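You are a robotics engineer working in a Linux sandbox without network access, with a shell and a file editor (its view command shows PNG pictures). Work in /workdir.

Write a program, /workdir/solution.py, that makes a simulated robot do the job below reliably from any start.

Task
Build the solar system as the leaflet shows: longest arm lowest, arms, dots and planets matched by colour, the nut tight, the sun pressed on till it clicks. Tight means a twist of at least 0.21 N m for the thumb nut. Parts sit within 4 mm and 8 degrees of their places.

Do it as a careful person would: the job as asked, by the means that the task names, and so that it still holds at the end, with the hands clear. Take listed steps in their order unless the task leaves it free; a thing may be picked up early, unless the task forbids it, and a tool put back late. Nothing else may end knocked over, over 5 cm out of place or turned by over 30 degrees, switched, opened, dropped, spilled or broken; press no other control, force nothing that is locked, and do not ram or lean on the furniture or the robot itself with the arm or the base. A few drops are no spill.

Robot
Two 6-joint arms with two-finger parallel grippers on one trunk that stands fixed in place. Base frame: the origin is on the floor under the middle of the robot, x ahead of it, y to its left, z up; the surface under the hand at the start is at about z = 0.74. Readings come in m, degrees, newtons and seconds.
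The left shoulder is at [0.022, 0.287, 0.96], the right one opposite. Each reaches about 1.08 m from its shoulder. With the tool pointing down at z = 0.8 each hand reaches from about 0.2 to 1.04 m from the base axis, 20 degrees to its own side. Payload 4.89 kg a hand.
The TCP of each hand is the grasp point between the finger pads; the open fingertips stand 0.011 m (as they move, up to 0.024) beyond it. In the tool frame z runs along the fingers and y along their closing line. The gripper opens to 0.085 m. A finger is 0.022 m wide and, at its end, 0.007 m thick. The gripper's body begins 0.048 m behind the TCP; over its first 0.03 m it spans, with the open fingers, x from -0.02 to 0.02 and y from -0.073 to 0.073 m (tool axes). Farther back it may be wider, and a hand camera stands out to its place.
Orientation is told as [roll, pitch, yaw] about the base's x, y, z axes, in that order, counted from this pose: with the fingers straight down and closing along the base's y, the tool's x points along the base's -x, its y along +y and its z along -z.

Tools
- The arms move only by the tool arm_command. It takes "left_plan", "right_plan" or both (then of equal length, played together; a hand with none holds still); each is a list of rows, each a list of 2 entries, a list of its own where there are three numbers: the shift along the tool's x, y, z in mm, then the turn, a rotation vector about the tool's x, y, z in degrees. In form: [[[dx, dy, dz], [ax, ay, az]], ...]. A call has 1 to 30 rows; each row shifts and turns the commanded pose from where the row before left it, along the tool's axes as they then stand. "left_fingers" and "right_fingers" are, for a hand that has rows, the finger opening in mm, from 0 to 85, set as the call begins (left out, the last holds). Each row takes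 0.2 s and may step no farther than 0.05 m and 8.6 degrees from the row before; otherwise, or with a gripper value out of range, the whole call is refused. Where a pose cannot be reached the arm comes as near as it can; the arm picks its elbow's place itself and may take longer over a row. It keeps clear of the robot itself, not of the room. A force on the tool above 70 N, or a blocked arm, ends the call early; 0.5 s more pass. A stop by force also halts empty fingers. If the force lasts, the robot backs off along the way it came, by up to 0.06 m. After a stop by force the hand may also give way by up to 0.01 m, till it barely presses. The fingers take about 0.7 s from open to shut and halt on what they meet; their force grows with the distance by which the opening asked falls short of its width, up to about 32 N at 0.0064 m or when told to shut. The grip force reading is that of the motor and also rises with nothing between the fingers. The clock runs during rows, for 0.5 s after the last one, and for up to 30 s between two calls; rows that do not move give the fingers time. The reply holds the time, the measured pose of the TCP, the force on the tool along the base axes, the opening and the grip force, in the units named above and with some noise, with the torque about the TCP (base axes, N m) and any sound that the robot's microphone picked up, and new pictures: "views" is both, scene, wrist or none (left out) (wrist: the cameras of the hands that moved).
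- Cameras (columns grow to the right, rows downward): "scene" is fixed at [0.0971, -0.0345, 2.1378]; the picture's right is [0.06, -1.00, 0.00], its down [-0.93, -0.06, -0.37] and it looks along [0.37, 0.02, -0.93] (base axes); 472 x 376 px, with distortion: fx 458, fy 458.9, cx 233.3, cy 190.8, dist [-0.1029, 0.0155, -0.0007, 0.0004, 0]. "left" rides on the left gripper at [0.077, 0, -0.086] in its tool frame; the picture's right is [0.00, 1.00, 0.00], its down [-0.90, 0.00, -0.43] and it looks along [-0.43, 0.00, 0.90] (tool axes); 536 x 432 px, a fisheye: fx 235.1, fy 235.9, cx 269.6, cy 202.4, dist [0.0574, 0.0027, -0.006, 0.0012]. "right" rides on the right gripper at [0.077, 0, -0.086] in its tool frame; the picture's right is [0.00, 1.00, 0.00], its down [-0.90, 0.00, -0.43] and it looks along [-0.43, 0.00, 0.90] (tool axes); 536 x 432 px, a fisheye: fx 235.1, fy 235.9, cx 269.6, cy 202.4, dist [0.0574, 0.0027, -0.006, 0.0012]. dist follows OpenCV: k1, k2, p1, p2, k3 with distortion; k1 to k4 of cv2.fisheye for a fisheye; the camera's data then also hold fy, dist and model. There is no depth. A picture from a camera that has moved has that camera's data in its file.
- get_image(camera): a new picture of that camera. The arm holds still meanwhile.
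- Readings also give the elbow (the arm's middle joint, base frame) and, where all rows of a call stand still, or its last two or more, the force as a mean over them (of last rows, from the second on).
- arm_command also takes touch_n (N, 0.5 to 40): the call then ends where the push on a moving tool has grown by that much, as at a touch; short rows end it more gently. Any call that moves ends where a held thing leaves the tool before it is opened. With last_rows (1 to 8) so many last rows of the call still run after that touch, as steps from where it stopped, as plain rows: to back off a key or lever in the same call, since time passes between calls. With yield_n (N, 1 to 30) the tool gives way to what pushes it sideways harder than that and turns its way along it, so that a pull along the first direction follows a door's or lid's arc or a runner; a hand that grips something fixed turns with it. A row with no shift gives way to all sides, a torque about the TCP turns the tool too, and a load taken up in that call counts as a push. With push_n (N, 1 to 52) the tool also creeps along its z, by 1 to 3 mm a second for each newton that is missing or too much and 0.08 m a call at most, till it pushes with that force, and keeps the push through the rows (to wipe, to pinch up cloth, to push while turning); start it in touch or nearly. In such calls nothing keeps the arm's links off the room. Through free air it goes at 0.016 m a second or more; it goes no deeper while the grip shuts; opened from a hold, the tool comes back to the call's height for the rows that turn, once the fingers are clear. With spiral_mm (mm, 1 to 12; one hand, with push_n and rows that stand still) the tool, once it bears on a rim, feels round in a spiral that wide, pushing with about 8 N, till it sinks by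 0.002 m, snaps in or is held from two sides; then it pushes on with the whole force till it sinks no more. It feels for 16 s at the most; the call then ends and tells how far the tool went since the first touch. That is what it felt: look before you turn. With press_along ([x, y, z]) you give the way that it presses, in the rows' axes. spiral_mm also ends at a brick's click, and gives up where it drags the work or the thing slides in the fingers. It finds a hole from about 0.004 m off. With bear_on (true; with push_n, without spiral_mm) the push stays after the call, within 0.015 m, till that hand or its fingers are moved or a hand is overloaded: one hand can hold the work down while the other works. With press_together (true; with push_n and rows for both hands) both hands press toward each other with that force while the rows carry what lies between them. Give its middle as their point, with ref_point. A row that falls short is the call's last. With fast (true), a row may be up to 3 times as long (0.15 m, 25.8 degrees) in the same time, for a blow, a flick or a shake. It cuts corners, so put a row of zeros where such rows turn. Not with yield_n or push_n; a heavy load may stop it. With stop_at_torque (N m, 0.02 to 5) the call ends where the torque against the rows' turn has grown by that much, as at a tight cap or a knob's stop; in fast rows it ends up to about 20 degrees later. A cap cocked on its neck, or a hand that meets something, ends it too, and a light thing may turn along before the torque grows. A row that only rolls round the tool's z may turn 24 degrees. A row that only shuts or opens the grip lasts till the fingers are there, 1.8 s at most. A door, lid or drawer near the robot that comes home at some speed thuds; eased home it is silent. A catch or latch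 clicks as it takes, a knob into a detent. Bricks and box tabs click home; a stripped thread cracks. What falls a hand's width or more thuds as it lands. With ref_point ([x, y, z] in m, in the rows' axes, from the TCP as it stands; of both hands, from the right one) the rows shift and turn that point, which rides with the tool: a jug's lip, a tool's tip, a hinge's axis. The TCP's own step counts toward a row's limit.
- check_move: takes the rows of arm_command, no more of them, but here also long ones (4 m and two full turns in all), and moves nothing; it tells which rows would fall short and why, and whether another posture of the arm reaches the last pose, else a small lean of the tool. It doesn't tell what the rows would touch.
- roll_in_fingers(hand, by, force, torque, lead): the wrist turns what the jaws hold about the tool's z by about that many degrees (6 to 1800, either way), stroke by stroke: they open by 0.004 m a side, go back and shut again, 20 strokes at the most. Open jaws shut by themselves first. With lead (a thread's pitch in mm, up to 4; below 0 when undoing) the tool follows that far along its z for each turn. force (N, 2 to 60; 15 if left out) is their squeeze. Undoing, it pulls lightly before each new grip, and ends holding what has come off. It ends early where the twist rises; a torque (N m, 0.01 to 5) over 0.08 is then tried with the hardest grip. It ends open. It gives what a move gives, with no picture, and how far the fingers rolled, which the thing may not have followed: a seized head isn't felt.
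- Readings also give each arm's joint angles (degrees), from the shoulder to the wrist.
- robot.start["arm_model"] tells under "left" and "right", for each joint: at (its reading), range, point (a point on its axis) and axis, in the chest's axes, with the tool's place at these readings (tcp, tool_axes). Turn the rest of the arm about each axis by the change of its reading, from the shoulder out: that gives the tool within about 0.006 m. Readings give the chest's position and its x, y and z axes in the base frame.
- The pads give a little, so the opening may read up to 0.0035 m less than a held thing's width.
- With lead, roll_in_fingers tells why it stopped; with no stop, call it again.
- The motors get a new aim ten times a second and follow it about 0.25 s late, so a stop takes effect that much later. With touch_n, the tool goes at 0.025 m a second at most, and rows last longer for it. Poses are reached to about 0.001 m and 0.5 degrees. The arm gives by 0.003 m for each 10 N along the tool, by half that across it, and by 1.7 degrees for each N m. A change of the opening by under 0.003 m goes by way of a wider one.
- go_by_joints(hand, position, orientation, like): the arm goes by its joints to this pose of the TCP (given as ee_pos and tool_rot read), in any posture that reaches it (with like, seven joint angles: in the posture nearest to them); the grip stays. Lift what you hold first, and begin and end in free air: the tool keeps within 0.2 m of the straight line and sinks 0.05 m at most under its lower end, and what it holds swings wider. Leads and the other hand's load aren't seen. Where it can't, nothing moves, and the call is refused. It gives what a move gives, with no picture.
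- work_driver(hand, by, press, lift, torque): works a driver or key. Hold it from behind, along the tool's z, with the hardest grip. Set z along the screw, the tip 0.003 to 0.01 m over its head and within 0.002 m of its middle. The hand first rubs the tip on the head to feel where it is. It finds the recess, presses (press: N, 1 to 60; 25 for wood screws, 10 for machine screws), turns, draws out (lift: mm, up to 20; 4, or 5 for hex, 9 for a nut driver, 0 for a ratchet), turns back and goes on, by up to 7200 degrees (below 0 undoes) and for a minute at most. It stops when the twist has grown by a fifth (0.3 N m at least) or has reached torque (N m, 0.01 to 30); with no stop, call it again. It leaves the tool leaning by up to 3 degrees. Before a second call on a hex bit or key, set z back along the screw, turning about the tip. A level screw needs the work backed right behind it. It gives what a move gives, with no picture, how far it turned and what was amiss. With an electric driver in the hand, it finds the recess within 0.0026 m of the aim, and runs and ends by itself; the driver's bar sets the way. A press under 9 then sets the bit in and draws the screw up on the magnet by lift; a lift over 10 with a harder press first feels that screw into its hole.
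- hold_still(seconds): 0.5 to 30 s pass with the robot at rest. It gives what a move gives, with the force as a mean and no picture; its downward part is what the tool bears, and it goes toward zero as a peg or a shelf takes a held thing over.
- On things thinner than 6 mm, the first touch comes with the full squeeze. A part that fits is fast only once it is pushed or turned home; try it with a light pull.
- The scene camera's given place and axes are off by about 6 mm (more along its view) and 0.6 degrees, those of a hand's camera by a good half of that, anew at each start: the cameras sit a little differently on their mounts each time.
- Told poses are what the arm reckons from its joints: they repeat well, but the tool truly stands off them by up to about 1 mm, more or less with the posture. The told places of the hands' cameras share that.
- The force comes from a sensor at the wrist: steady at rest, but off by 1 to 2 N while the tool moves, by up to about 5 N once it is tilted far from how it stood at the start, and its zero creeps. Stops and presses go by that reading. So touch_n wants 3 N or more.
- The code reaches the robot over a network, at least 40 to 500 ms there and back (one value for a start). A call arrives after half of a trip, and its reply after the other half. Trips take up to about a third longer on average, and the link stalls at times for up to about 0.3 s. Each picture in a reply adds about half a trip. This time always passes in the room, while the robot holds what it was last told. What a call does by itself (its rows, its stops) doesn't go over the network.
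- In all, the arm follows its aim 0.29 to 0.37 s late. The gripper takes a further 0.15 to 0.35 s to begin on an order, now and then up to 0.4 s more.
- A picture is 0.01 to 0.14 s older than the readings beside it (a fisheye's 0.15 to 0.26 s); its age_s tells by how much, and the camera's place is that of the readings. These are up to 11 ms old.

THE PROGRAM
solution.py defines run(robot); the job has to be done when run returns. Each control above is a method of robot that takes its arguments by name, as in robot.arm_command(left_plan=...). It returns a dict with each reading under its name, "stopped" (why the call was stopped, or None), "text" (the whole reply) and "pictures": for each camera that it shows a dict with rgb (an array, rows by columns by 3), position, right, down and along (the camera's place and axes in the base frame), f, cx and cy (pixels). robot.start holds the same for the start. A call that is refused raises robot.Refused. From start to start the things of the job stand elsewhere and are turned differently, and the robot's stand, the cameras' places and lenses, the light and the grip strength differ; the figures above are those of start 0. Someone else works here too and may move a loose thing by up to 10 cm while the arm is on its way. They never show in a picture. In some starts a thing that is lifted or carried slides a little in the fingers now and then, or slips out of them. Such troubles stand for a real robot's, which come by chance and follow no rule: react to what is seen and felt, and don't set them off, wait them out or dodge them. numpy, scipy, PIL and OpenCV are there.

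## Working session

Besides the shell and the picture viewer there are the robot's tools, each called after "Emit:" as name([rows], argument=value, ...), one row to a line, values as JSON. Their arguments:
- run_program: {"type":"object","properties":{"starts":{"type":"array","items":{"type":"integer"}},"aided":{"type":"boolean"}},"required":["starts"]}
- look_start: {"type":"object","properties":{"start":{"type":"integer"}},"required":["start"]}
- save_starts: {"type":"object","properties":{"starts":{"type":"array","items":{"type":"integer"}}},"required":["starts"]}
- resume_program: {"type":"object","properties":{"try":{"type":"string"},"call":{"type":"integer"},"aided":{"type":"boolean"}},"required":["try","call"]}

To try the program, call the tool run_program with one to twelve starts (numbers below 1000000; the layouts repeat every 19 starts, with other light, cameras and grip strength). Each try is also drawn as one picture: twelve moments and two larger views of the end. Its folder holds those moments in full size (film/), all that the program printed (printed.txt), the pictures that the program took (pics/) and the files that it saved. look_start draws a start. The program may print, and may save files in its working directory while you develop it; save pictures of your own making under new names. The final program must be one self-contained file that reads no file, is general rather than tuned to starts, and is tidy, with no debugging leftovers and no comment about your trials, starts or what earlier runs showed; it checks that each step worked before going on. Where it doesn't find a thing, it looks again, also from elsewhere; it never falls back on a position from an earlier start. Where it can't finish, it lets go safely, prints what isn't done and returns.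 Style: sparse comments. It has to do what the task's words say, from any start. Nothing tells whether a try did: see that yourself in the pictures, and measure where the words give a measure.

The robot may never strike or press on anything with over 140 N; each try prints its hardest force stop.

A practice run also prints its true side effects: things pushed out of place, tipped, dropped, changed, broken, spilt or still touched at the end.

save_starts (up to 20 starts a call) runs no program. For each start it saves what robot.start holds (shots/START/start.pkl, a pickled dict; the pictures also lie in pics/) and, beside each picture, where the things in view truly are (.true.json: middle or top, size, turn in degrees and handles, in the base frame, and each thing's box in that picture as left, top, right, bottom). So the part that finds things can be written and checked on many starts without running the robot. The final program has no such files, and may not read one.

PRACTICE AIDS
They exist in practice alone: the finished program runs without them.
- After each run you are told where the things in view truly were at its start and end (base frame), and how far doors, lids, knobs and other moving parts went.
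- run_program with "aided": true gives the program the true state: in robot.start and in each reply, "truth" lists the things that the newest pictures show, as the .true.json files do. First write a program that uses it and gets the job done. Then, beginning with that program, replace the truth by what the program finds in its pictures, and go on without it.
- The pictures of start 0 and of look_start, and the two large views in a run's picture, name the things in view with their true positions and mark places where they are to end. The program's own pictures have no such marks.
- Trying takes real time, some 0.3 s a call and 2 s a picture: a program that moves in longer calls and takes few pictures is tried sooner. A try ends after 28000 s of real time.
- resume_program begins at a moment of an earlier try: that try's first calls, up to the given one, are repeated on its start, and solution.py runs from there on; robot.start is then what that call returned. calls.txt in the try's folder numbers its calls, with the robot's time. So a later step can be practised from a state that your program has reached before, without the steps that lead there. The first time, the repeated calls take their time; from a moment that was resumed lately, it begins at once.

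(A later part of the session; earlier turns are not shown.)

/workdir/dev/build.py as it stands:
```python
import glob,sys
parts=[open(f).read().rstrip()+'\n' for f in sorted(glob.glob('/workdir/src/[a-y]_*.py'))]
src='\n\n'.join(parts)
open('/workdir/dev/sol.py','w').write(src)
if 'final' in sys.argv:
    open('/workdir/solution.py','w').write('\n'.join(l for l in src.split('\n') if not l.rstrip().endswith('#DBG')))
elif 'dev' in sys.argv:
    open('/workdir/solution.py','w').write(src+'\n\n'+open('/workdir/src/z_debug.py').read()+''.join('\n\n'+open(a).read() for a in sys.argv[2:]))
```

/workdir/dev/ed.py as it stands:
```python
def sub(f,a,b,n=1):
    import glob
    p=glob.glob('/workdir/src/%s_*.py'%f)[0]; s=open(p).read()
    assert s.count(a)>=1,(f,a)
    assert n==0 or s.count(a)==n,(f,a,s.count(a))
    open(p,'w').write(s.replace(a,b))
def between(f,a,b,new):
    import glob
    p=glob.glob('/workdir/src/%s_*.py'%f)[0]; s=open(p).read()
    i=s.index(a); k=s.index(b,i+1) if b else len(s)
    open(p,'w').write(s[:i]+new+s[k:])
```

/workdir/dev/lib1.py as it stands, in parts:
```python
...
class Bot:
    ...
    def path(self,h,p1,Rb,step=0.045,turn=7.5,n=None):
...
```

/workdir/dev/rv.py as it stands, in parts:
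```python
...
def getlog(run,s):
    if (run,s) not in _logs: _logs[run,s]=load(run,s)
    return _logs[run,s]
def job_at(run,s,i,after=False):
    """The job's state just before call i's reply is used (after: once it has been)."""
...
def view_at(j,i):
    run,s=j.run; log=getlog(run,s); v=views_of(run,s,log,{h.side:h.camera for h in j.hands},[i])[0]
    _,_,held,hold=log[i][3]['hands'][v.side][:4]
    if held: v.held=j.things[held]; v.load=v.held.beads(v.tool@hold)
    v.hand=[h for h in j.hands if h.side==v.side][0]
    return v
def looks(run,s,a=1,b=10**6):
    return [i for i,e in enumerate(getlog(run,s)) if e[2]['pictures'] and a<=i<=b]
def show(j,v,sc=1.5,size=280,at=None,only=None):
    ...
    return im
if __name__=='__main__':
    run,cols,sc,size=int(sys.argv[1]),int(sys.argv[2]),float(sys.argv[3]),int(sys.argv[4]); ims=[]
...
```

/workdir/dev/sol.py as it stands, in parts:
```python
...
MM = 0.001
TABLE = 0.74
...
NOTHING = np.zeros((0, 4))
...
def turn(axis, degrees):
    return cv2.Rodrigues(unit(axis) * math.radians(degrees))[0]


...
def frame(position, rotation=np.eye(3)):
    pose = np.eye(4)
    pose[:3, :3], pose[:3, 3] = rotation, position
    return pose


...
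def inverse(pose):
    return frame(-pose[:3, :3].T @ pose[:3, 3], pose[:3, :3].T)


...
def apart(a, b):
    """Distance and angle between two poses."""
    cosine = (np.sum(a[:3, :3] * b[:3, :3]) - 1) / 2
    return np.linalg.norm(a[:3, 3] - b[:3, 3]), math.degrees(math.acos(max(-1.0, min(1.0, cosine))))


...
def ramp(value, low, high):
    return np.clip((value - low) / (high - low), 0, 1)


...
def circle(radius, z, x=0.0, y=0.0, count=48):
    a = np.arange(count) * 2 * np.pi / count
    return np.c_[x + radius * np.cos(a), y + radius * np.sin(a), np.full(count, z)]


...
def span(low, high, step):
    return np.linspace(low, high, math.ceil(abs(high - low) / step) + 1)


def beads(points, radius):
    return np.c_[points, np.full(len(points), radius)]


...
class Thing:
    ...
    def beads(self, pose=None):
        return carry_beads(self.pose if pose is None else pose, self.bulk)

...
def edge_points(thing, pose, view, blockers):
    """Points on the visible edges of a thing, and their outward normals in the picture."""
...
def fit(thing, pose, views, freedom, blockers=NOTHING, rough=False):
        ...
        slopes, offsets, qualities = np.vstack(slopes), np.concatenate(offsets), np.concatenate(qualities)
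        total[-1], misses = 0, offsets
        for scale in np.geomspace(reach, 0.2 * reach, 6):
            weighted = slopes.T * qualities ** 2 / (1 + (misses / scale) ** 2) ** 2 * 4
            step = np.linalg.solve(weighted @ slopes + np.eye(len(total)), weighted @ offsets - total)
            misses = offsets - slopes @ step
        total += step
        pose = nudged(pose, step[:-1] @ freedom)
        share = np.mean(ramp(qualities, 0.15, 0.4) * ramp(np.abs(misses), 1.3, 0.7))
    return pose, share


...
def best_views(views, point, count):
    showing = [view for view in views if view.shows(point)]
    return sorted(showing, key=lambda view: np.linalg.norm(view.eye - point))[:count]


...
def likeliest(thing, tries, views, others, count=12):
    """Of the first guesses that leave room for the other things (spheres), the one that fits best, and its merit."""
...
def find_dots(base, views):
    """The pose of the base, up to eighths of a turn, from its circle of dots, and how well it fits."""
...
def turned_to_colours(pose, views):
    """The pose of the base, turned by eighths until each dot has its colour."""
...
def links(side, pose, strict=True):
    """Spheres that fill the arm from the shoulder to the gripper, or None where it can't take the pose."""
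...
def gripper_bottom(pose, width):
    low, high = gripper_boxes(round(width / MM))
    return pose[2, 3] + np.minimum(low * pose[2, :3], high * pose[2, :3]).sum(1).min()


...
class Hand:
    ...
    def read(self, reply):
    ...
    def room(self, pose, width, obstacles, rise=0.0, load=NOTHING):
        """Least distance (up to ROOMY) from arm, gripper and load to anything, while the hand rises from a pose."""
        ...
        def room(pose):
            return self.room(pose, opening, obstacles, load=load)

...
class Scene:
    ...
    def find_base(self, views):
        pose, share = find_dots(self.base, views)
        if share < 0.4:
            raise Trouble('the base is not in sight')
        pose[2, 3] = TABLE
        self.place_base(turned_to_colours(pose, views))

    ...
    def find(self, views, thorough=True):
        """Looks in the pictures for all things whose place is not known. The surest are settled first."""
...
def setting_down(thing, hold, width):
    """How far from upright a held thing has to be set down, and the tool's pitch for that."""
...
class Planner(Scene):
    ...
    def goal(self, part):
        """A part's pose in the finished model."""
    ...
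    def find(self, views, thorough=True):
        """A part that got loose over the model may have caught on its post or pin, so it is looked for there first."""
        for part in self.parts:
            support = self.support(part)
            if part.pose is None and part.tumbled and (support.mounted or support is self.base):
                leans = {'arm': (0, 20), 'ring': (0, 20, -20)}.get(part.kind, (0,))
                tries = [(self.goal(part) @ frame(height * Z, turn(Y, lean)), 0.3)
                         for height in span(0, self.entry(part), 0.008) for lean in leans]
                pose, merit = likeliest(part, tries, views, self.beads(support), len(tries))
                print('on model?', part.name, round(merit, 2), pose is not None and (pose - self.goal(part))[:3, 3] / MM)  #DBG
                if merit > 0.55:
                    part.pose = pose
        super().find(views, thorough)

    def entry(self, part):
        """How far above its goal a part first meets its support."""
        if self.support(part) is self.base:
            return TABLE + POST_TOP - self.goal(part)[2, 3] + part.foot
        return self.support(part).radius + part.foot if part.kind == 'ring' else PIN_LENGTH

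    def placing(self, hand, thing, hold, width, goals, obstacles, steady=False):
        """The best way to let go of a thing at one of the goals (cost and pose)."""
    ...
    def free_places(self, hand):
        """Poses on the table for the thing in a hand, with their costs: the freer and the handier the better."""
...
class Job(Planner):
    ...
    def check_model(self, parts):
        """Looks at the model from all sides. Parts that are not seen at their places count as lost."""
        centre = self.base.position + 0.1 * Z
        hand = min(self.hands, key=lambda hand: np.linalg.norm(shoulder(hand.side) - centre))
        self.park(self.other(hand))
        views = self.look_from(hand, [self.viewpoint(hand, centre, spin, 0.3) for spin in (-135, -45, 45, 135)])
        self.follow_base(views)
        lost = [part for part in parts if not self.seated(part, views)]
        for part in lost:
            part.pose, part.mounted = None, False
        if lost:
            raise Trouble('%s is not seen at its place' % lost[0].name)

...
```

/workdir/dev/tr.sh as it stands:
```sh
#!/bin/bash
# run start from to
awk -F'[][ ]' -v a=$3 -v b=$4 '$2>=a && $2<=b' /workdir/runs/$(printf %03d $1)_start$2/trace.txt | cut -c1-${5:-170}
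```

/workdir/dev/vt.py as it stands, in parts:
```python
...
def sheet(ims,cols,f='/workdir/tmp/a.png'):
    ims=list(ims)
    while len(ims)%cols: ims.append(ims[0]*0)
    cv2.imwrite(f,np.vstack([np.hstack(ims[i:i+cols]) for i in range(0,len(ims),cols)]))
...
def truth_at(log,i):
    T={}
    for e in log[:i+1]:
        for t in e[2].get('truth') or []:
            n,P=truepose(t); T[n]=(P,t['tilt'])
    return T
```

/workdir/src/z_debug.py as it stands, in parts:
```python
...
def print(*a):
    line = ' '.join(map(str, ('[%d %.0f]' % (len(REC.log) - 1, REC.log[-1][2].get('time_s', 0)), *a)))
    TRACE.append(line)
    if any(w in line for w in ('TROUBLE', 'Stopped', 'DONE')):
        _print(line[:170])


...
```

```bash
cd /workdir && cat dev/vt.py && cat > tmp/t1.py <<'EOF'
import sys,glob; sys.path.insert(0,'dev')
from rv import *
for run,s in [(12,95),(12,96),(12,100),(12,101),(12,103),(12,104),(12,105),(12,106),(11,4),(11,13),(11,14),(11,18)]:
    log=getlog(run,s); L=looks(run,s)
    # surveys: runs of pictures at z=1.03
    groups=[];g=[]
    for i in L:
        side=list(log[i][2]['pictures'])[0]
        p=log[i][2][side+'_ee_pos']
        if abs(p[2]-1.03)<0.002 and min(abs(p[0]-x) for x in (.5,.66,.82))<0.003: g.append(i)
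        elif g: groups.append(g); g=[]
    groups=[g for g in groups if len(g)>5]
    out=[]
    for g in groups[:1]+groups[1::3][:4]:
        j=job_at(run,s,g[-1],True); V=[view_at(j,i) for i in g]
        ref=j.base.pose
        pose,share=find_dots(j.base,V); pose[2,3]=TABLE
        p=turned_to_colours(pose,V)
        out.append('%d: %.2f %.1f/%.1f err %.0f,%.0f m%d'%(g[-1],share,*turned_to_colours.match,apart(p,ref)[0]/MM,apart(p,ref)[1],sum(t.mounted for t in j.things.values())))
    print(run,s,' | '.join(out),flush=True)
EOF
python3 tmp/t1.py
```

```text
import sys,pickle,time; sys.path.insert(0,'/workdir/dev')
from sol import *
np.set_printoptions(suppress=True,precision=2,linewidth=170)
def draw(v,items,sc=3,size=110,at=None):
    c=v.project(items[0][1][:3,3] if at is None else at); x0,y0=(c-size/2).astype(int)
    im=cv2.warpAffine(v.rgb[...,::-1],np.array([[sc,0,-x0*sc],[0,sc,-y0*sc]],float),(int(size*sc),)*2,flags=cv2.INTER_CUBIC)
    for t,pose in items:
        P,n=edge_points(t,pose,v,NOTHING)
        for u in v.project(P): cv2.circle(im,tuple(np.round((u-[x0,y0])*sc).astype(int)),0,(0,255,0),1)
    return im[::-1,::-1].copy()
def sheet(ims,cols,f='/workdir/tmp/a.png'):
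    ims=list(ims)
    while len(ims)%cols: ims.append(ims[0]*0)
    cv2.imwrite(f,np.vstack([np.hstack(ims[i:i+cols]) for i in range(0,len(ims),cols)]))
def truepose(t):
    n=t['name']; c=np.array(t['centre']); R=turn(Z,t['yaw'])
    if 'planet arm' in n:
        k=n.split()[0]; c=c-R[:,0]*(t['size'][0]/2-0.015); c[2]=t['foot_top_z'][0]; return k+' arm',frame(c,R)
    if 'base' in n: c[2]=TABLE; return 'base',frame(c,R)
    n=n.split()[-1]
    if n in BALLS: c[2]-=(BALLS[n][1]-BALLS[n][2])/2000*math.cos(math.radians(t['tilt']))
    return n,frame(c,R)
import glob,os
def rundir(run,s):
    return f'/workdir/runs/{int(run):03d}_start{s}'
def load(run,s):
    return pickle.load(open(rundir(run,s)+'/log.pkl','rb'))
def picture(run,s,log,i,h):
    files=sorted(glob.glob(rundir(run,s)+f'/pics/*_{h}.png'),key=lambda f:int(os.path.basename(f).split('_')[0]))
    return dict(log[i][2]['pictures'][h],rgb=cv2.imread(files[sum(h in e[2]['pictures'] for e in log[:i])])[...,::-1])
def views_of(run,s,log,cams,idx=None):
    V=[]
    for i in (range(1,len(log)) if idx is None else idx):
        r=log[i][2]
        for h in r['pictures']:
            v=View(cams[h],picture(run,s,log,i,h),r[h+'_ee_pos'],min(0.085,r[h+'_width'])); v.i=i; v.side=h; V.append(v)
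    return V
def truth_at(log,i):
    T={}
    for e in log[:i+1]:
        for t in e[2].get('truth') or []:
            n,P=truepose(t); T[n]=(P,t['tilt'])
    return T
12 95 26: 0.61 5.7/0.7 err 0,90 m0 | 113: 0.98 5.6/0.7 err 0,0 m0 | 382: 0.85 5.4/0.8 err 0,0 m2 | 709: 0.83 5.3/0.7 err 0,0 m5
12 96 26: 0.77 6.0/0.5 err 0,90 m0 | 156: 0.89 6.0/0.3 err 0,0 m3 | 534: 0.72 4.9/0.1 err 0,0 m11
12 100 26: 0.89 5.6/0.6 err 0,45 m0 | 175: 0.85 6.0/0.7 err 0,0 m4 | 335: 0.80 6.0/0.6 err 0,0 m5 | 580: 0.77 6.0/0.6 err 0,0 m5
12 101 26: 0.89 5.8/0.7 err 0,180 m0
12 103 26: 0.62 3.8/1.0 err 0,90 m0 | 136: 0.91 5.8/0.4 err 0,0 m2 | 403: 0.73 6.0/0.3 err 0,0 m9 | 603: 0.75 5.7/0.0 err 0,0 m12
12 104 26: 0.53 6.0/0.1 err 0,90 m0
12 105 26: 0.78 6.0/0.3 err 0,45 m0 | 96: 0.98 6.0/0.4 err 0,0 m0 | 428: 0.75 6.0/0.0 err 0,0 m9 | 688: 0.69 5.9/0.1 err 0,0 m12
12 106 26: 0.88 6.0/0.0 err 0,90 m0 | 154: 0.68 6.0/0.0 err 0,0 m2 | 328: 0.62 6.0/0.1 err 0,0 m4 | 704: 0.68 6.0/0.1 err 0,0 m7 | 1123: 0.59 6.0/0.4 err 0,0 m7
11 4 26: 0.76 6.0/0.3 err 0,135 m0 | 190: 0.85 6.0/0.2 err 0,0 m4
11 13 26: 0.71 6.0/0.1 err 0,90 m0 | 519: 0.72 6.0/0.0 err 0,0 m16 | 621: 0.73 6.0/0.0 err 0,0 m16
11 14 26: 0.76 5.8/0.4 err 0,45 m0 | 112: 0.92 5.6/0.1 err 0,0 m1
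11 18 26: 0.86 6.0/0.3 err 0,0 m0 | 234: 0.79 6.0/0.2 err 0,0 m6
```

```bash
cd /workdir && bash dev/tr.sh 12 96 355 420 150 | head -50; echo; bash dev/tr.sh 12 103 372 440 150 | head -30
```

```text
[355 1034] TROUBLE (made) dropping earth [0.56 0.06 0.99]
[357 1037] TROUBLE earth slipped out of the fingers
[386 1093] TROUBLE earth is not in sight
[412 1152] TROUBLE earth is not in sight

[372 1097]  hold mars 0.87/0.89 [0.04 0.19 0.03] [0. 0. 0.] 
[372 1097]  seated red arm 0.59 [-0.1  -0.1   0.37] [ 0.05  0.02 -0.03]
[372 1097] TROUBLE (made) dropping mars [0.68 0.04 0.94]
[374 1100] TROUBLE mars slipped out of the fingers
[406 1176] hole from above None 0.01
[408 1181] hole from above None 0.02
[408 1181] pick sun left aside cost 0.5 tilt -0 share 1.00 
[413 1192]  hold sun 0.99/0.99 [-0.09 -0.27 -0.07] [0. 0. 0.] 
[415 1198]  hold sun 0.98/0.98 [ 0.08 -0.24  0.06] [0. 0. 0.] 
[415 1198] aside sun [0.64 0.25 0.77] cost 0.5 tilt 0
[422 1232] hole from above None 0.01
[424 1238] hole from above None 0.04
[424 1238] pick uranus right aside cost 1.4 tilt 20 share 1.00 
[429 1249]  hold uranus 1.00/1.00 [-0.2   0.19 -0.17] [0. 0. 0.] 
[432 1259]  hold uranus 1.00/1.00 [-0.03  0.16 -0.02] [0. 0. 0.] 
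[433 1261] aside uranus [ 0.61 -0.25  0.77] cost 0.5 tilt 0
[434 1262] TROUBLE (made) dropping uranus [ 0.61 -0.25  0.86]
[436 1266] TROUBLE uranus slipped out of the fingers
```

```bash
cd /workdir && for s in 96 100 103 105; do echo == $s; grep TROUBLE runs/012_start$s/trace.txt | cut -c1-90 | sed 's/TROUBLE //' | awk '{printf "%s; ", $0} END {print ""}' | cut -c1-2300; done
```

```text
== 96
[126 328] (made) dropping orange arm [0.47 0.25 0.77]; [128 332] orange arm slipped out of the fingers; [243 615] grey arm is not in sight; [355 1034] (made) dropping earth [0.56 0.06 0.99]; [357 1037] earth slipped out of the fingers; [386 1093] earth is not in sight; [412 1152] earth is not in sight; [438 1215] earth is not in sight; [467 1302] earth is not in sight; [467 1302] SKIP earth too many tries; [503 1384] (made) dropping mercury [ 0.55 -0.04  0.93]; [505 1388] mercury slipped out of the fingers; [544 1484] (made) dropping ring [ 0.52 -0.3   0.99]; [546 1488] ring slipped out of the fingers; [663 1787] SKIP mercury too many tries; [741 1962] (made) dropping jupiter [ 0.52 -0.08  0.99]; [743 1966] jupiter slipped out of the fingers; [922 2449] SKIP jupiter too many tries; 
== 100
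[147 424] red arm slipped out of the fingers; [206 569] (made) dropping blue arm [ 0.58 -0.12  0.96]; [208 572] blue arm slipped out of the fingers; [246 673] (made) dropping venus [ 0.62 -0.02  0.86]; [248 677] venus slipped out of the fingers; [302 809] no free place for uranus; [304 813] (made) dropping uranus [ 0.69 -0.23  0.96]; [306 817] uranus slipped out of the fingers; [335 877] SKIP blue arm too many tries; [348 915] (made) dropping white arm [0.65 0.18 0.94]; [350 919] white arm slipped out of the fingers; [378 978] white arm is not in sight; [404 1048] white arm is not in sight; [430 1120] white arm is not in sight; [456 1187] white arm is not in sight; [456 1187] SKIP white arm too many tries; [502 1330] grey arm does not find its seat; [521 1370] grey arm does not find its seat; [552 1446] grey arm slipped out of the fingers; [607 1582] grey arm does not find its seat; [609 1586] SKIP grey arm too many tries; [633 1656] (made) dropping mars [0.59 0.26 0.93]; [635 1660] mars slipped out of the fingers; [674 1768] (made) dropping ring [ 0.65 -0.14  0.99]; [676 1773] ring slipped out of the fingers; [795 2142] SKIP mars too many tries; 
== 103
[106 281] (made) dropping yellow arm [0.84 0.31 0.82]; [108 284] yellow arm slipped out of the fingers; [249 651] grey arm slipped out of the fingers; [312 790] (made) dropping nut [ 0.71 -0.06  0.95]; [314 794] nut slipped out of the fingers; [372 1097] (made) dropping mars [0.68 0.04 0.94]; [374 1100] mars slipped out of the fingers; [434 1262] (made) dropping uranus [ 0.61 -0.25  0.86]; [436 1266] uranus slipped out of the fingers; [467 1341] mars is not in sight; [498 1414] mars is not in sight; [498 1414] SKIP mars too many tries; [575 1607] (made) dropping neptune [ 0.76 -0.26  0.99]; [577 1610] neptune slipped out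 of the fingers; [742 2043] jupiter slipped out of the fingers; [778 2126] (made) dropping ring [ 0.62 -0.28  0.85]; [780 2131] ring slipped out of the fingers; [891 2442] the fingers shut to 4 mm on ring; [891 2442] SKIP jupiter too many tries; 
== 105
[66 179] (made) dropping uranus [0.51 0.03 0.86]; [68 183] uranus slipped out of the fingers; [152 414] (made) dropping yellow arm [0.68 0.1  0.94]; [154 418] yellow arm slipped out of the fingers; [216 581] (made) dropping orange arm [0.68 0.11 0.94]; [218 585] orange arm slipped out of the fingers; [397 1242] (made) dropping mars [0.59 0.15 0.93]; [399 1246] mars slipped out of the fingers; [456 1423] no free place for jupiter; [458 1427] no free place for jupiter; [486 1483] no free place for jupiter; [486 1483] SKIP mars too many tries; [519 1604] (made) dropping venus [ 0.72 -0.14  0.82]; [521 1609] venus slipped out of the fingers; [618 1871] (made) dropping mercury [0.63 0.09 0.91]; [620 1875] (made) still held 0.018; [622 1878] mercury does not find its seat; [659 1970] neptune slipped out of the fingers; [743 2211] neptune does not find its seat; [758 2247] uranus is not in sight; [787 2307] uranus is not in sight; [813 2373] uranus is not in sight; [839 2438] uranus is not in sight; [865 2506] uranus is not in sight; [865 2506] SKIP uranus too many tries; [900 2610] jupiter does not find its seat; [925 2676] (made) dropping ring [ 0.62 -0.35  0.83]; [927 2680] ring slipped out of the fingers; 
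```

```bash
cd /workdir && cat > tmp/t2.py <<'EOF'
import sys,glob; sys.path.insert(0,'dev')
from rv import *
ims=[]
for run,s,a,b,n in [(12,96,358,386,'earth'),(12,103,375,404,'mars'),(12,105,400,428,'mars'),(12,100,351,378,'white arm'),(12,105,759,787,'uranus'),(12,96,506,534,'mercury')]:
    L=looks(run,s,a,b); j=job_at(run,s,L[-1]); V=[view_at(j,i) for i in L]
    t=j.things[n]; t.pose=None; t.tumbled=True
    j.find_base(V)
    t0=time.time(); j.find(V)
    T=truth_at(getlog(run,s),L[-1]).get(n)
    print(s,n,len(V),'found',None if t.pose is None else np.round(t.position,3),getattr(t,'merit',None),'true',T and (np.round(T[0][:3,3],3).tolist(),T[1]),'goal',np.round(j.goal(t)[:3,3],3).tolist(),'base',j.base.position,'%.0fs'%(time.time()-t0))
    at=T[0][:3,3] if T else t.position
    ims+=[show(j,v,2,130,at,[n]) for v in best_views(V,at,2)]
sheet(ims,4)
EOF
python3 tmp/t2.py
```

```text
on model? earth 0.69 [-0.33 -1.42  1.66]
96 earth 12 found [0.56 0.06 0.9 ] None true ([0.563, 0.057, 0.895], 0) goal [0.563, 0.058, 0.895] base [ 0.5  -0.    0.74] 0s
on model? mars 0.75 [-1.26 -0.9   0.88]
103 mars 12 found [0.68 0.04 0.9 ] None true ([0.685, 0.041, 0.893], 0) goal [0.686, 0.041, 0.894] base [ 0.71 -0.06  0.74] 0s
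on model? mars 0.73 [ 1.34 -0.24  1.25]
105 mars 12 found [0.59 0.15 0.89] None true ([0.588, 0.151, 0.893], 0) goal [0.586, 0.151, 0.893] base [0.68 0.1  0.74] 9s
on model? white arm 0.67 [-0.44 -0.16 -9.61]
100 white arm 12 found [0.65 0.18 0.82] None true ([0.651, 0.184, 0.818], 4) goal [0.651, 0.182, 0.834] base [0.65 0.18 0.74] 1s
on model? uranus 0.23 [ 10.3   -0.88 -20.88]
105 uranus 12 found None None true ([0.425, -0.256, 0.016], 117) goal [0.63, 0.252, 0.899] base [0.68 0.1  0.74] 10s
on model? mercury 0.48 [-0.66  0.99  0.27]
96 mercury 12 found [ 1.06 -0.2   0.75] 0.5128675369966984 true None goal [0.542, -0.041, 0.892] base [ 0.5  -0.    0.74] 14s
```

View /workdir/tmp/a.png

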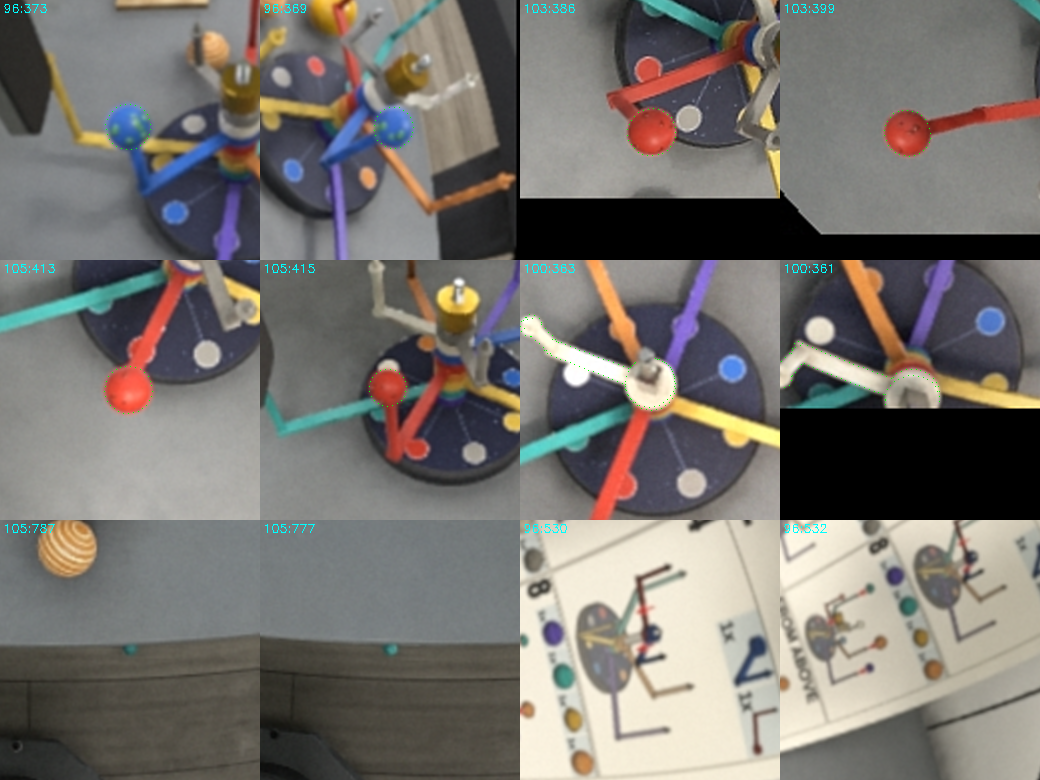

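```bash
cd /workdir && cat > tmp/t2.py <<'EOF'
import sys,glob; sys.path.insert(0,'dev')
from rv import *
for run,s,a,b in [(12,96,358,386),(12,103,375,404),(12,105,400,428),(12,105,759,787),(12,96,506,534),(12,96,547,575),(12,103,578,604),(12,106,680,704),(12,95,685,709)]:
    L=looks(run,s,a,b); j=job_at(run,s,L[-1]); V=[view_at(j,i) for i in L]
    j.find_base(V); out=[]
    for part in j.parts:
        support=j.support(part)
        if (support.mounted or support is j.base) and not (part.kind=='arm' and part.mounted):
            leans = {'arm': (0, 20), 'ring': (0, 20, -20)}.get(part.kind, (0,))
            tries = [(j.goal(part) @ frame(height * Z, turn(Y, lean)), 0.3) for height in span(0, j.entry(part), 0.008) for lean in leans]
            pose, merit = likeliest(part, tries, V, j.beads(support,part), len(tries))
            out.append('%s%s %.2f'%(part.name[:4],'*'*part.mounted,merit))
    print(s,a,', '.join(out),flush=True)
L=looks(12,96,506,534); j=job_at(12,96,L[-1]); V=[view_at(j,i) for i in L]
m=j.things['mercury']; p=frame((1.06,-0.2,0.75)); print(j.things['leaflet'].pose)
for v in best_views(V,p[:3,3],5): print(v.i,len(edge_points(m,p,v,j.beads())[0]),len(edge_points(m,p,v,NOTHING)[0]))
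EOF
python3 tmp/t2.py
```

```text
96 358 nut* 0.61, mars* 0.69, eart 0.69, venu 0.34, merc 0.33, nept 0.20, uran 0.22, satu 0.19, jupi 0.17, sun 0.21
103 375 nut* 0.64, mars 0.75, eart 0.24, venu 0.34, merc 0.34, nept 0.19, uran 0.18, satu 0.19, jupi 0.19, sun 0.17
105 400 nut* 0.63, mars 0.73, eart 0.23, venu 0.31, merc 0.33, nept 0.20, uran 0.22, satu 0.23, jupi 0.17, sun 0.18
105 759 nut* 0.63, mars 0.74, eart* 0.67, venu* 0.73, merc* 0.63, nept* 0.76, uran 0.23, satu 0.22, jupi 0.18, sun 0.17
96 506 nut* 0.58, mars* 0.70, eart 0.69, venu* 0.72, merc 0.48, nept 0.21, uran 0.24, satu 0.18, jupi 0.20, sun 0.19
96 547 nut* 0.57, mars* 0.69, eart 0.68, venu* 0.75, merc 0.53, nept 0.23, uran 0.21, satu 0.19, jupi 0.17, sun 0.20
103 578 nut* 0.65, mars 0.73, eart* 0.64, venu* 0.69, merc* 0.70, nept 0.19, uran 0.19, satu 0.18, jupi 0.23, sun 0.19
106 680 grey 0.53, nut 0.13, mars 0.63, eart 0.24, venu 0.37, nept 0.22, uran 0.19, satu 0.21, jupi 0.16, sun 0.14
95 685 yell 0.13, oran 0.12, grey 0.31, nut 0.17, mars 0.28, eart 0.26, venu 0.36, nept 0.22, uran 0.21, sun 0.15
[[ 1.    0.02  0.    0.82]
 [-0.02  1.    0.   -0.04]
 [-0.   -0.    1.    0.74]
 [ 0.    0.    0.    1.  ]]
530 0 13
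532 0 11
517 0 10
526 9 9
534 0 9
```

```bash
cd /workdir && python3 - <<'EOF'
import sys; sys.path.insert(0,'dev')
from ed import *
sub('b',"        share = np.mean(ramp(qualities, 0.15, 0.4) * ramp(np.abs(misses), 1.3, 0.7))","        share = ramp(qualities, 0.15, 0.4) @ ramp(np.abs(misses), 1.3, 0.7) / max(len(misses), 6 * len(views))")
sub('f',"if merit > 0.55:\n                    part.pose = pose","if merit > 0.44:\n                    part.pose = pose")
sub('g',"            part.pose, part.mounted = None, False","            part.pose, part.mounted, part.tumbled = None, False, True")
EOF
python3 dev/build.py; cat > tmp/t3.py <<'EOF'
import sys,glob; sys.path.insert(0,'dev')
from rv import *
def plot(j,size=500,extra=NOTHING):
    im=np.full((size*2//3,size,3),90,np.uint8); sc=size/1.28
    def P(p): return (int((0.64-p[1])*sc*8),int((1.15-p[0])*sc*8))
    col={'purple':(200,60,120),'teal':(180,190,30),'yellow':(30,210,240),'orange':(30,130,240),'red':(40,40,220),'blue':(220,90,30),'white':(255,255,255),'grey':(160,160,160),'wood':(110,160,190),'cream':(190,230,240),'jupiter':(90,150,220),'earth':(200,160,30),'any':(60,30,30)}
    B=[(b,col[t.colour]) for t in j.things.values() if t.pose is not None and t not in [h.held for h in j.hands] for b in t.beads()]
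    for b,c in sorted(B,key=lambda e:e[0][2]): cv2.circle(im,P(b),int(b[3]*sc*8),c,-1,cv2.LINE_AA,3)
    for b in extra: cv2.circle(im,P(b),int(b[3]*sc*8),(0,255,0),1,cv2.LINE_AA,3)
    if j.area: cv2.rectangle(im,P(j.area[0]),P(j.area[1]),(0,0,0),1,8,3)
    return im
if __name__=='__main__':
    ims=[]
    for run,s,i in [(12,100,302),(12,105,456),(12,96,900),(12,103,880),(12,100,236),(12,100,790)]:
        j=job_at(run,s,i,True); ims.append(plot(j))
        for h in j.hands:
            if h.held:
                F=j.free_places(h); print(s,i,h.side,h.held.name,len(F),setting_down(h.held,h.hold,h.width),h.hold[:3,3]/MM,h.width)
                pl=j.placing(h,h.held,h.hold,h.width,F,j.beads()); print(pl and (pl.cost,pl.pose[:3,3]))
                if not pl:
                    for c,g in F[::40]:
                        p=g@inverse(h.hold); print('  ',round(c,1),g[:3,3],(gripper_bottom(p,h.width+.007)-TABLE)/MM,links(h.side,p) is not None,h.room(p,h.width+.012,j.beads(),.2),h.room(p,h.width+.012,h.held.beads(g),.2))
    sheet(ims,2)
EOF
python3 tmp/t3.py; cat >> dev/rv.py <<'EOF'
EOF
python3 - <<'EOF'
s=open('/workdir/tmp/t3.py').read(); body=s[s.index('def plot'):s.index("if __name__")]
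r=open('/workdir/dev/rv.py').read()
open('/workdir/dev/rv.py','w').write(r.replace("if __name__",body+"if __name__"))
EOF
```

```text
100 302 right uranus 360 (0.2999981941674198, np.float64(0.20000274138579735)) [-0.14  0.35 13.7 ] 0.0307
(np.float64(0.904948426376931), array([ 0.57, -0.21,  0.77]))
105 456 right jupiter 360 (0.10000006566217519, np.float64(-1.8002656408868664e-10)) [ 0.19  0.46 12.65] 0.0435
(np.float64(1.3988634185831392), array([0.5 , 0.01, 0.77]))
103 880 right ring 360 (0.03590898519789776, np.float64(0.23456399701707323)) [-0.42  0.19 18.47] 0.0569
(np.float64(0.5447836269954813), array([ 0.62, -0.28,  0.76]))
100 790 right ring 360 (0.2998747140630466, np.float64(0.36617257385878904)) [-0.73  0.39 18.42] 0.0572
(np.float64(1.5235446175918002), array([ 0.65, -0.07,  0.76]))
```

View /workdir/tmp/a.png

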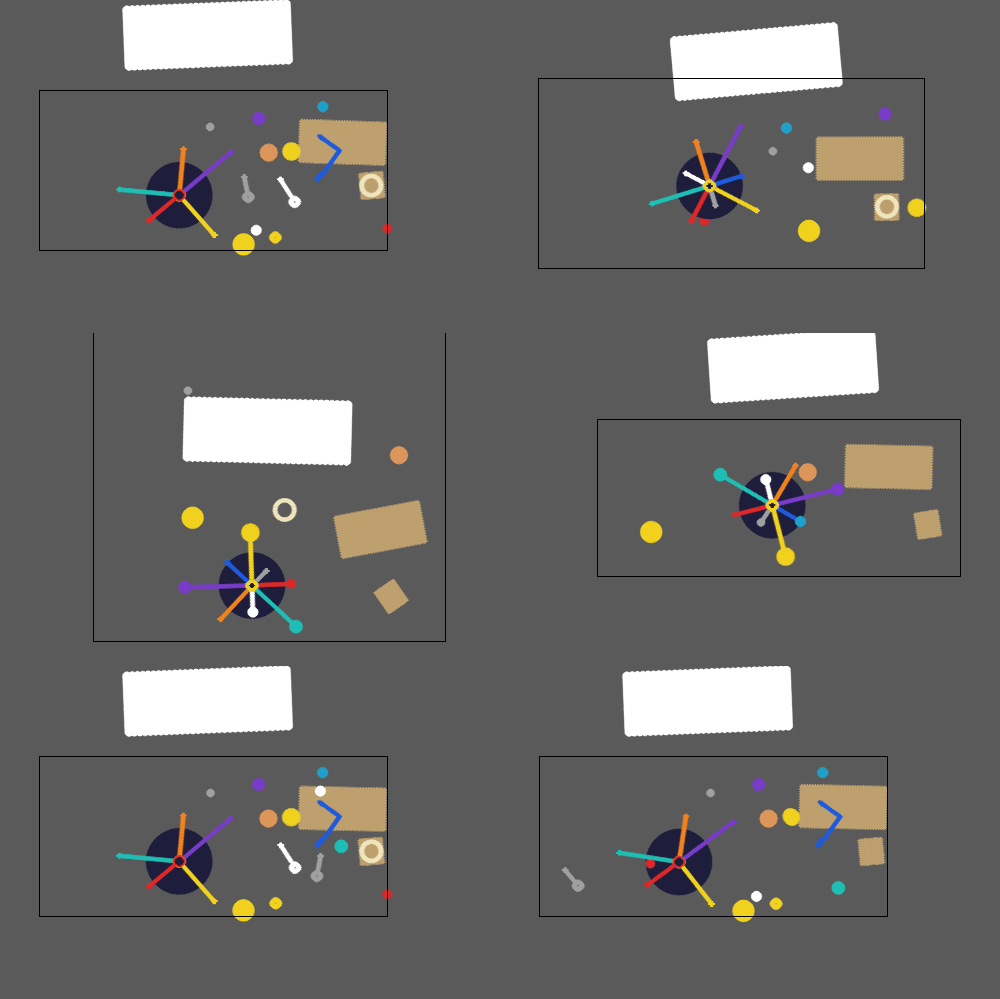

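```bash
cd /workdir && bash dev/tr.sh 12 96 765 922 140 | grep -v 'hole from above None' | grep -v ' hold' | head -60
```

```text
[773 2045] pick sun right aside cost 0.4 tilt 20 share 1.00 
[781 2063] aside sun [0.68 0.14 0.78] cost 1.3 tilt 0
[787 2083] hole from above [-0.24 -0.71  0.66] 0.24
[789 2090] hole from above [-0.24 -0.7   0.67] 0.23
[791 2099] hole from above [-0.25 -0.69  0.68] 0.4
[791 2099] pick jupiter right aside cost 7.4 tilt 65 share 0.99 SLANT
[799 2120]  inspect 0.94 dark 0.04 [-1.36 -0.69  0.2 ] None
[802 2125]  inspect 0.94 dark 0.02 [-0.03 -2.21  0.88] None
[804 2129]  inspect 0.96 dark 0.13 [-0.05 -2.16  0.81] None
[806 2137]  inspect 1.00 dark 0.03 [ 0.75 -1.66  0.73] None
[808 2140]  inspect 0.97 dark 0.01 [ 1.28 -1.67  1.18] None
[812 2152] aside jupiter [ 0.85 -0.38  0.77] cost 2.3 tilt 90
[820 2175] pick jupiter right mount cost 2.7 tilt -20 share 1.00 
[828 2198]  inspect 0.96 dark 0.02 [-1.66 -0.1  -0.32] None
[831 2203]  inspect 0.97 dark 0.03 [-0.24 -2.27 -0.55] None
[833 2207]  inspect 0.92 dark 0.04 [ 0.11 -2.88 -0.56] None
[835 2214]  inspect 0.96 dark 0.02 [ 1.35 -0.73 -0.48] None
[837 2218]  inspect 0.98 dark 0.03 [ 1.54 -1.59 -0.64] None
[842 2234] aside jupiter [ 0.83 -0.39  0.77] cost 2.1 tilt 90
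[848 2253] moved jupiter 1.0 (np.float64(0.018492448369477204), 0.0)
[852 2262] pick jupiter right mount cost 1.1 tilt -0 share 0.94 
[860 2282]  inspect 0.97 dark 0.02 [-1.79  0.02 -0.21] None
[863 2288]  inspect 0.96 dark 0.03 [-0.21 -1.21 -0.39] None
[865 2292]  inspect 0.99 dark 0.02 [-0.12 -1.57 -0.14] None
[867 2299]  inspect 0.87 dark 0.03 [ 1.1  -1.02 -0.28] None
[869 2303]  inspect 0.94 dark 0.02 [ 1.54 -2.25 -0.19] None
[873 2316] aside jupiter [ 0.84 -0.38  0.77] cost 1.3 tilt 90
[881 2336] hole from above [-0.38 -0.81  0.45] 0.4
[883 2343] pick jupiter right mount cost 7.5 tilt 35 share 1.00 
[891 2365]  inspect 0.96 dark 0.03 [-1.26 -0.41 -0.18] None
[894 2370]  inspect 0.94 dark 0.38 [ 0.13 -2.58 -0.33] [0.97 0.23 0.1 ]
[897 2380] aside jupiter [ 0.82 -0.37  0.77] cost 2.3 tilt 39
[905 2403] pick jupiter right mount cost 1.6 tilt -0 share 1.00 
[914 2428]  inspect 0.99 dark 0.14 [-1.66 -0.   -0.35] None
[917 2433]  inspect 0.99 dark 0.02 [-0.34 -1.28 -0.51] None
[919 2437]  inspect 0.95 dark 0.04 [ 0.16 -2.61 -0.3 ] None
[921 2445]  inspect 0.99 dark 0.40 [ 1.4  -0.41 -0.2 ] [-0.71  0.01  0.7 ]
[922 2449] TROUBLE SKIP jupiter too many tries
```

```bash
cd /workdir && cat dev/slides.py && cat > tmp/t4.py <<'EOF'
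import sys,glob,re; sys.path.insert(0,'dev')
from rv import *
for d in sorted(glob.glob('runs/01[0-9]_start*')):
    run,s=map(int,re.findall(r'(\d+)_start(\d+)',d)[0])
    log=getlog(run,s)
    for i,(name,args,r,st) in enumerate(log):
        if 'left the tool' in (r.get('stopped') or ''):
            side='left' if 'left_plan' in args else 'right'
            held=st['hands'][side][2]
            k=i
            while log[k][3]['hands'][side][2]==held and k>1: k-=1
            T=truth_at(log,min(i+28,len(log)-1)).get(held)
            print(run,s,i,held,'dt %.1f'%(r['time_s']-log[k][2]['time_s']),'calls',i-k,'from',np.array(log[k][2][side+'_ee_pos']),'at',np.array(r[side+'_ee_pos']),'lands',T and (T[0][:3,3],T[1]))
    _logs=None
EOF
python3 tmp/t4.py
```

```text
import sys,glob; sys.path.insert(0,'/workdir/dev')
from rv import *
for run in map(int,sys.argv[1:]):
  for d in sorted(glob.glob('/workdir/runs/%03d_start*'%run)):
    s=int(d.split('start')[1]); log=getlog(run,s); prev=None; T=0; N=0
    for i,e in enumerate(log):
        if not e[3]: continue
        H=[(h,v[2]) for h,v in e[3]['hands'].items() if v[2]]
        if not H: prev=None; t0=e[2]['time_s']; continue
        h,n=H[0]
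        def rel(r):
            t=[t for t in r.get('truth') or [] if truepose(t)[0]==n]
            if not t: return None
            P=frame(r[h+'_ee_pos'],Rotation.from_euler('xyz',r[h+'_tool_rot'],degrees=True).as_matrix()@pointing(0))
            return carry(inverse(P),np.array(t[0]['centre'])),t[0]['tilt'],P,t[0]['yaw']
        a,b=rel(log[i-1][2]),rel(e[2])
        if 'left the tool' in e[2]['text'] and e[1].get(h+'_fingers')!=0: print(run,s,i,n,'SLIP after %.0f s'%(e[2]['time_s']-t0),log[i-1][2][h+'_ee_pos'],e[2][h+'_ee_pos']); continue
        if a and b and 'touch_n' not in e[1] and (n in BALLS or apart(a[2],b[2])[1]<3):
            dd=(b[0]-a[0])/MM
            if np.linalg.norm(dd)>3.2: print(run,s,i,n,'slide after %.0f s'%(e[2]['time_s']-t0),b[2][:3,:3]@dd,a[1],b[1],a[3],b[3],log[i-1][2][h+'_width'],e[2][h+'_width'])
11 14 85 orange arm dt 2.1 calls 1 from [0.67 0.25 0.77] at [0.67 0.25 0.82] lands (array([0.66, 0.24, 0.74]), 0)
11 14 302 nut dt 55.0 calls 26 from [ 0.76 -0.35  0.77] at [ 0.66 -0.4   1.03] lands None
11 18 206 white arm dt 2.7 calls 2 from [ 0.45 -0.2   0.77] at [ 0.45 -0.2   0.82] lands (array([ 0.39, -0.2 ,  0.73]), 90)
11 4 163 red arm dt 2.2 calls 1 from [0.78 0.32 0.77] at [0.78 0.32 0.82] lands (array([0.79, 0.33, 0.74]), 0)
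11 4 244 white arm dt 5.6 calls 3 from [ 0.71 -0.12  0.77] at [ 0.74 -0.03  0.99] lands (array([ 0.72, -0.12,  0.74]), 0)
12 100 552 grey arm dt 160.3 calls 69 from [0.58 0.42 0.77] at [0.59 0.45 0.81] lands None
12 103 249 grey arm dt 2.2 calls 1 from [ 0.56 -0.4   0.77] at [ 0.56 -0.4   0.82] lands None
12 103 742 jupiter dt 7.1 calls 3 from [ 0.84 -0.53  0.78] at [ 0.81 -0.12  0.98] lands (array([ 0.8 , -0.15,  0.76]), 46)
12 103 891 None dt 30.9 calls 9 from [ 0.62 -0.28  0.76] at [ 0.62 -0.28  0.77] lands None
12 105 659 neptune dt 2.3 calls 1 from [ 0.86 -0.35  0.77] at [ 0.86 -0.35  0.83] lands (array([ 0.82, -0.39,  0.76]), 140)
12 95 124 purple arm dt 5.9 calls 3 from [0.68 0.32 0.77] at [0.68 0.3  0.99] lands (array([0.78, 0.26, 0.73]), 90)
```

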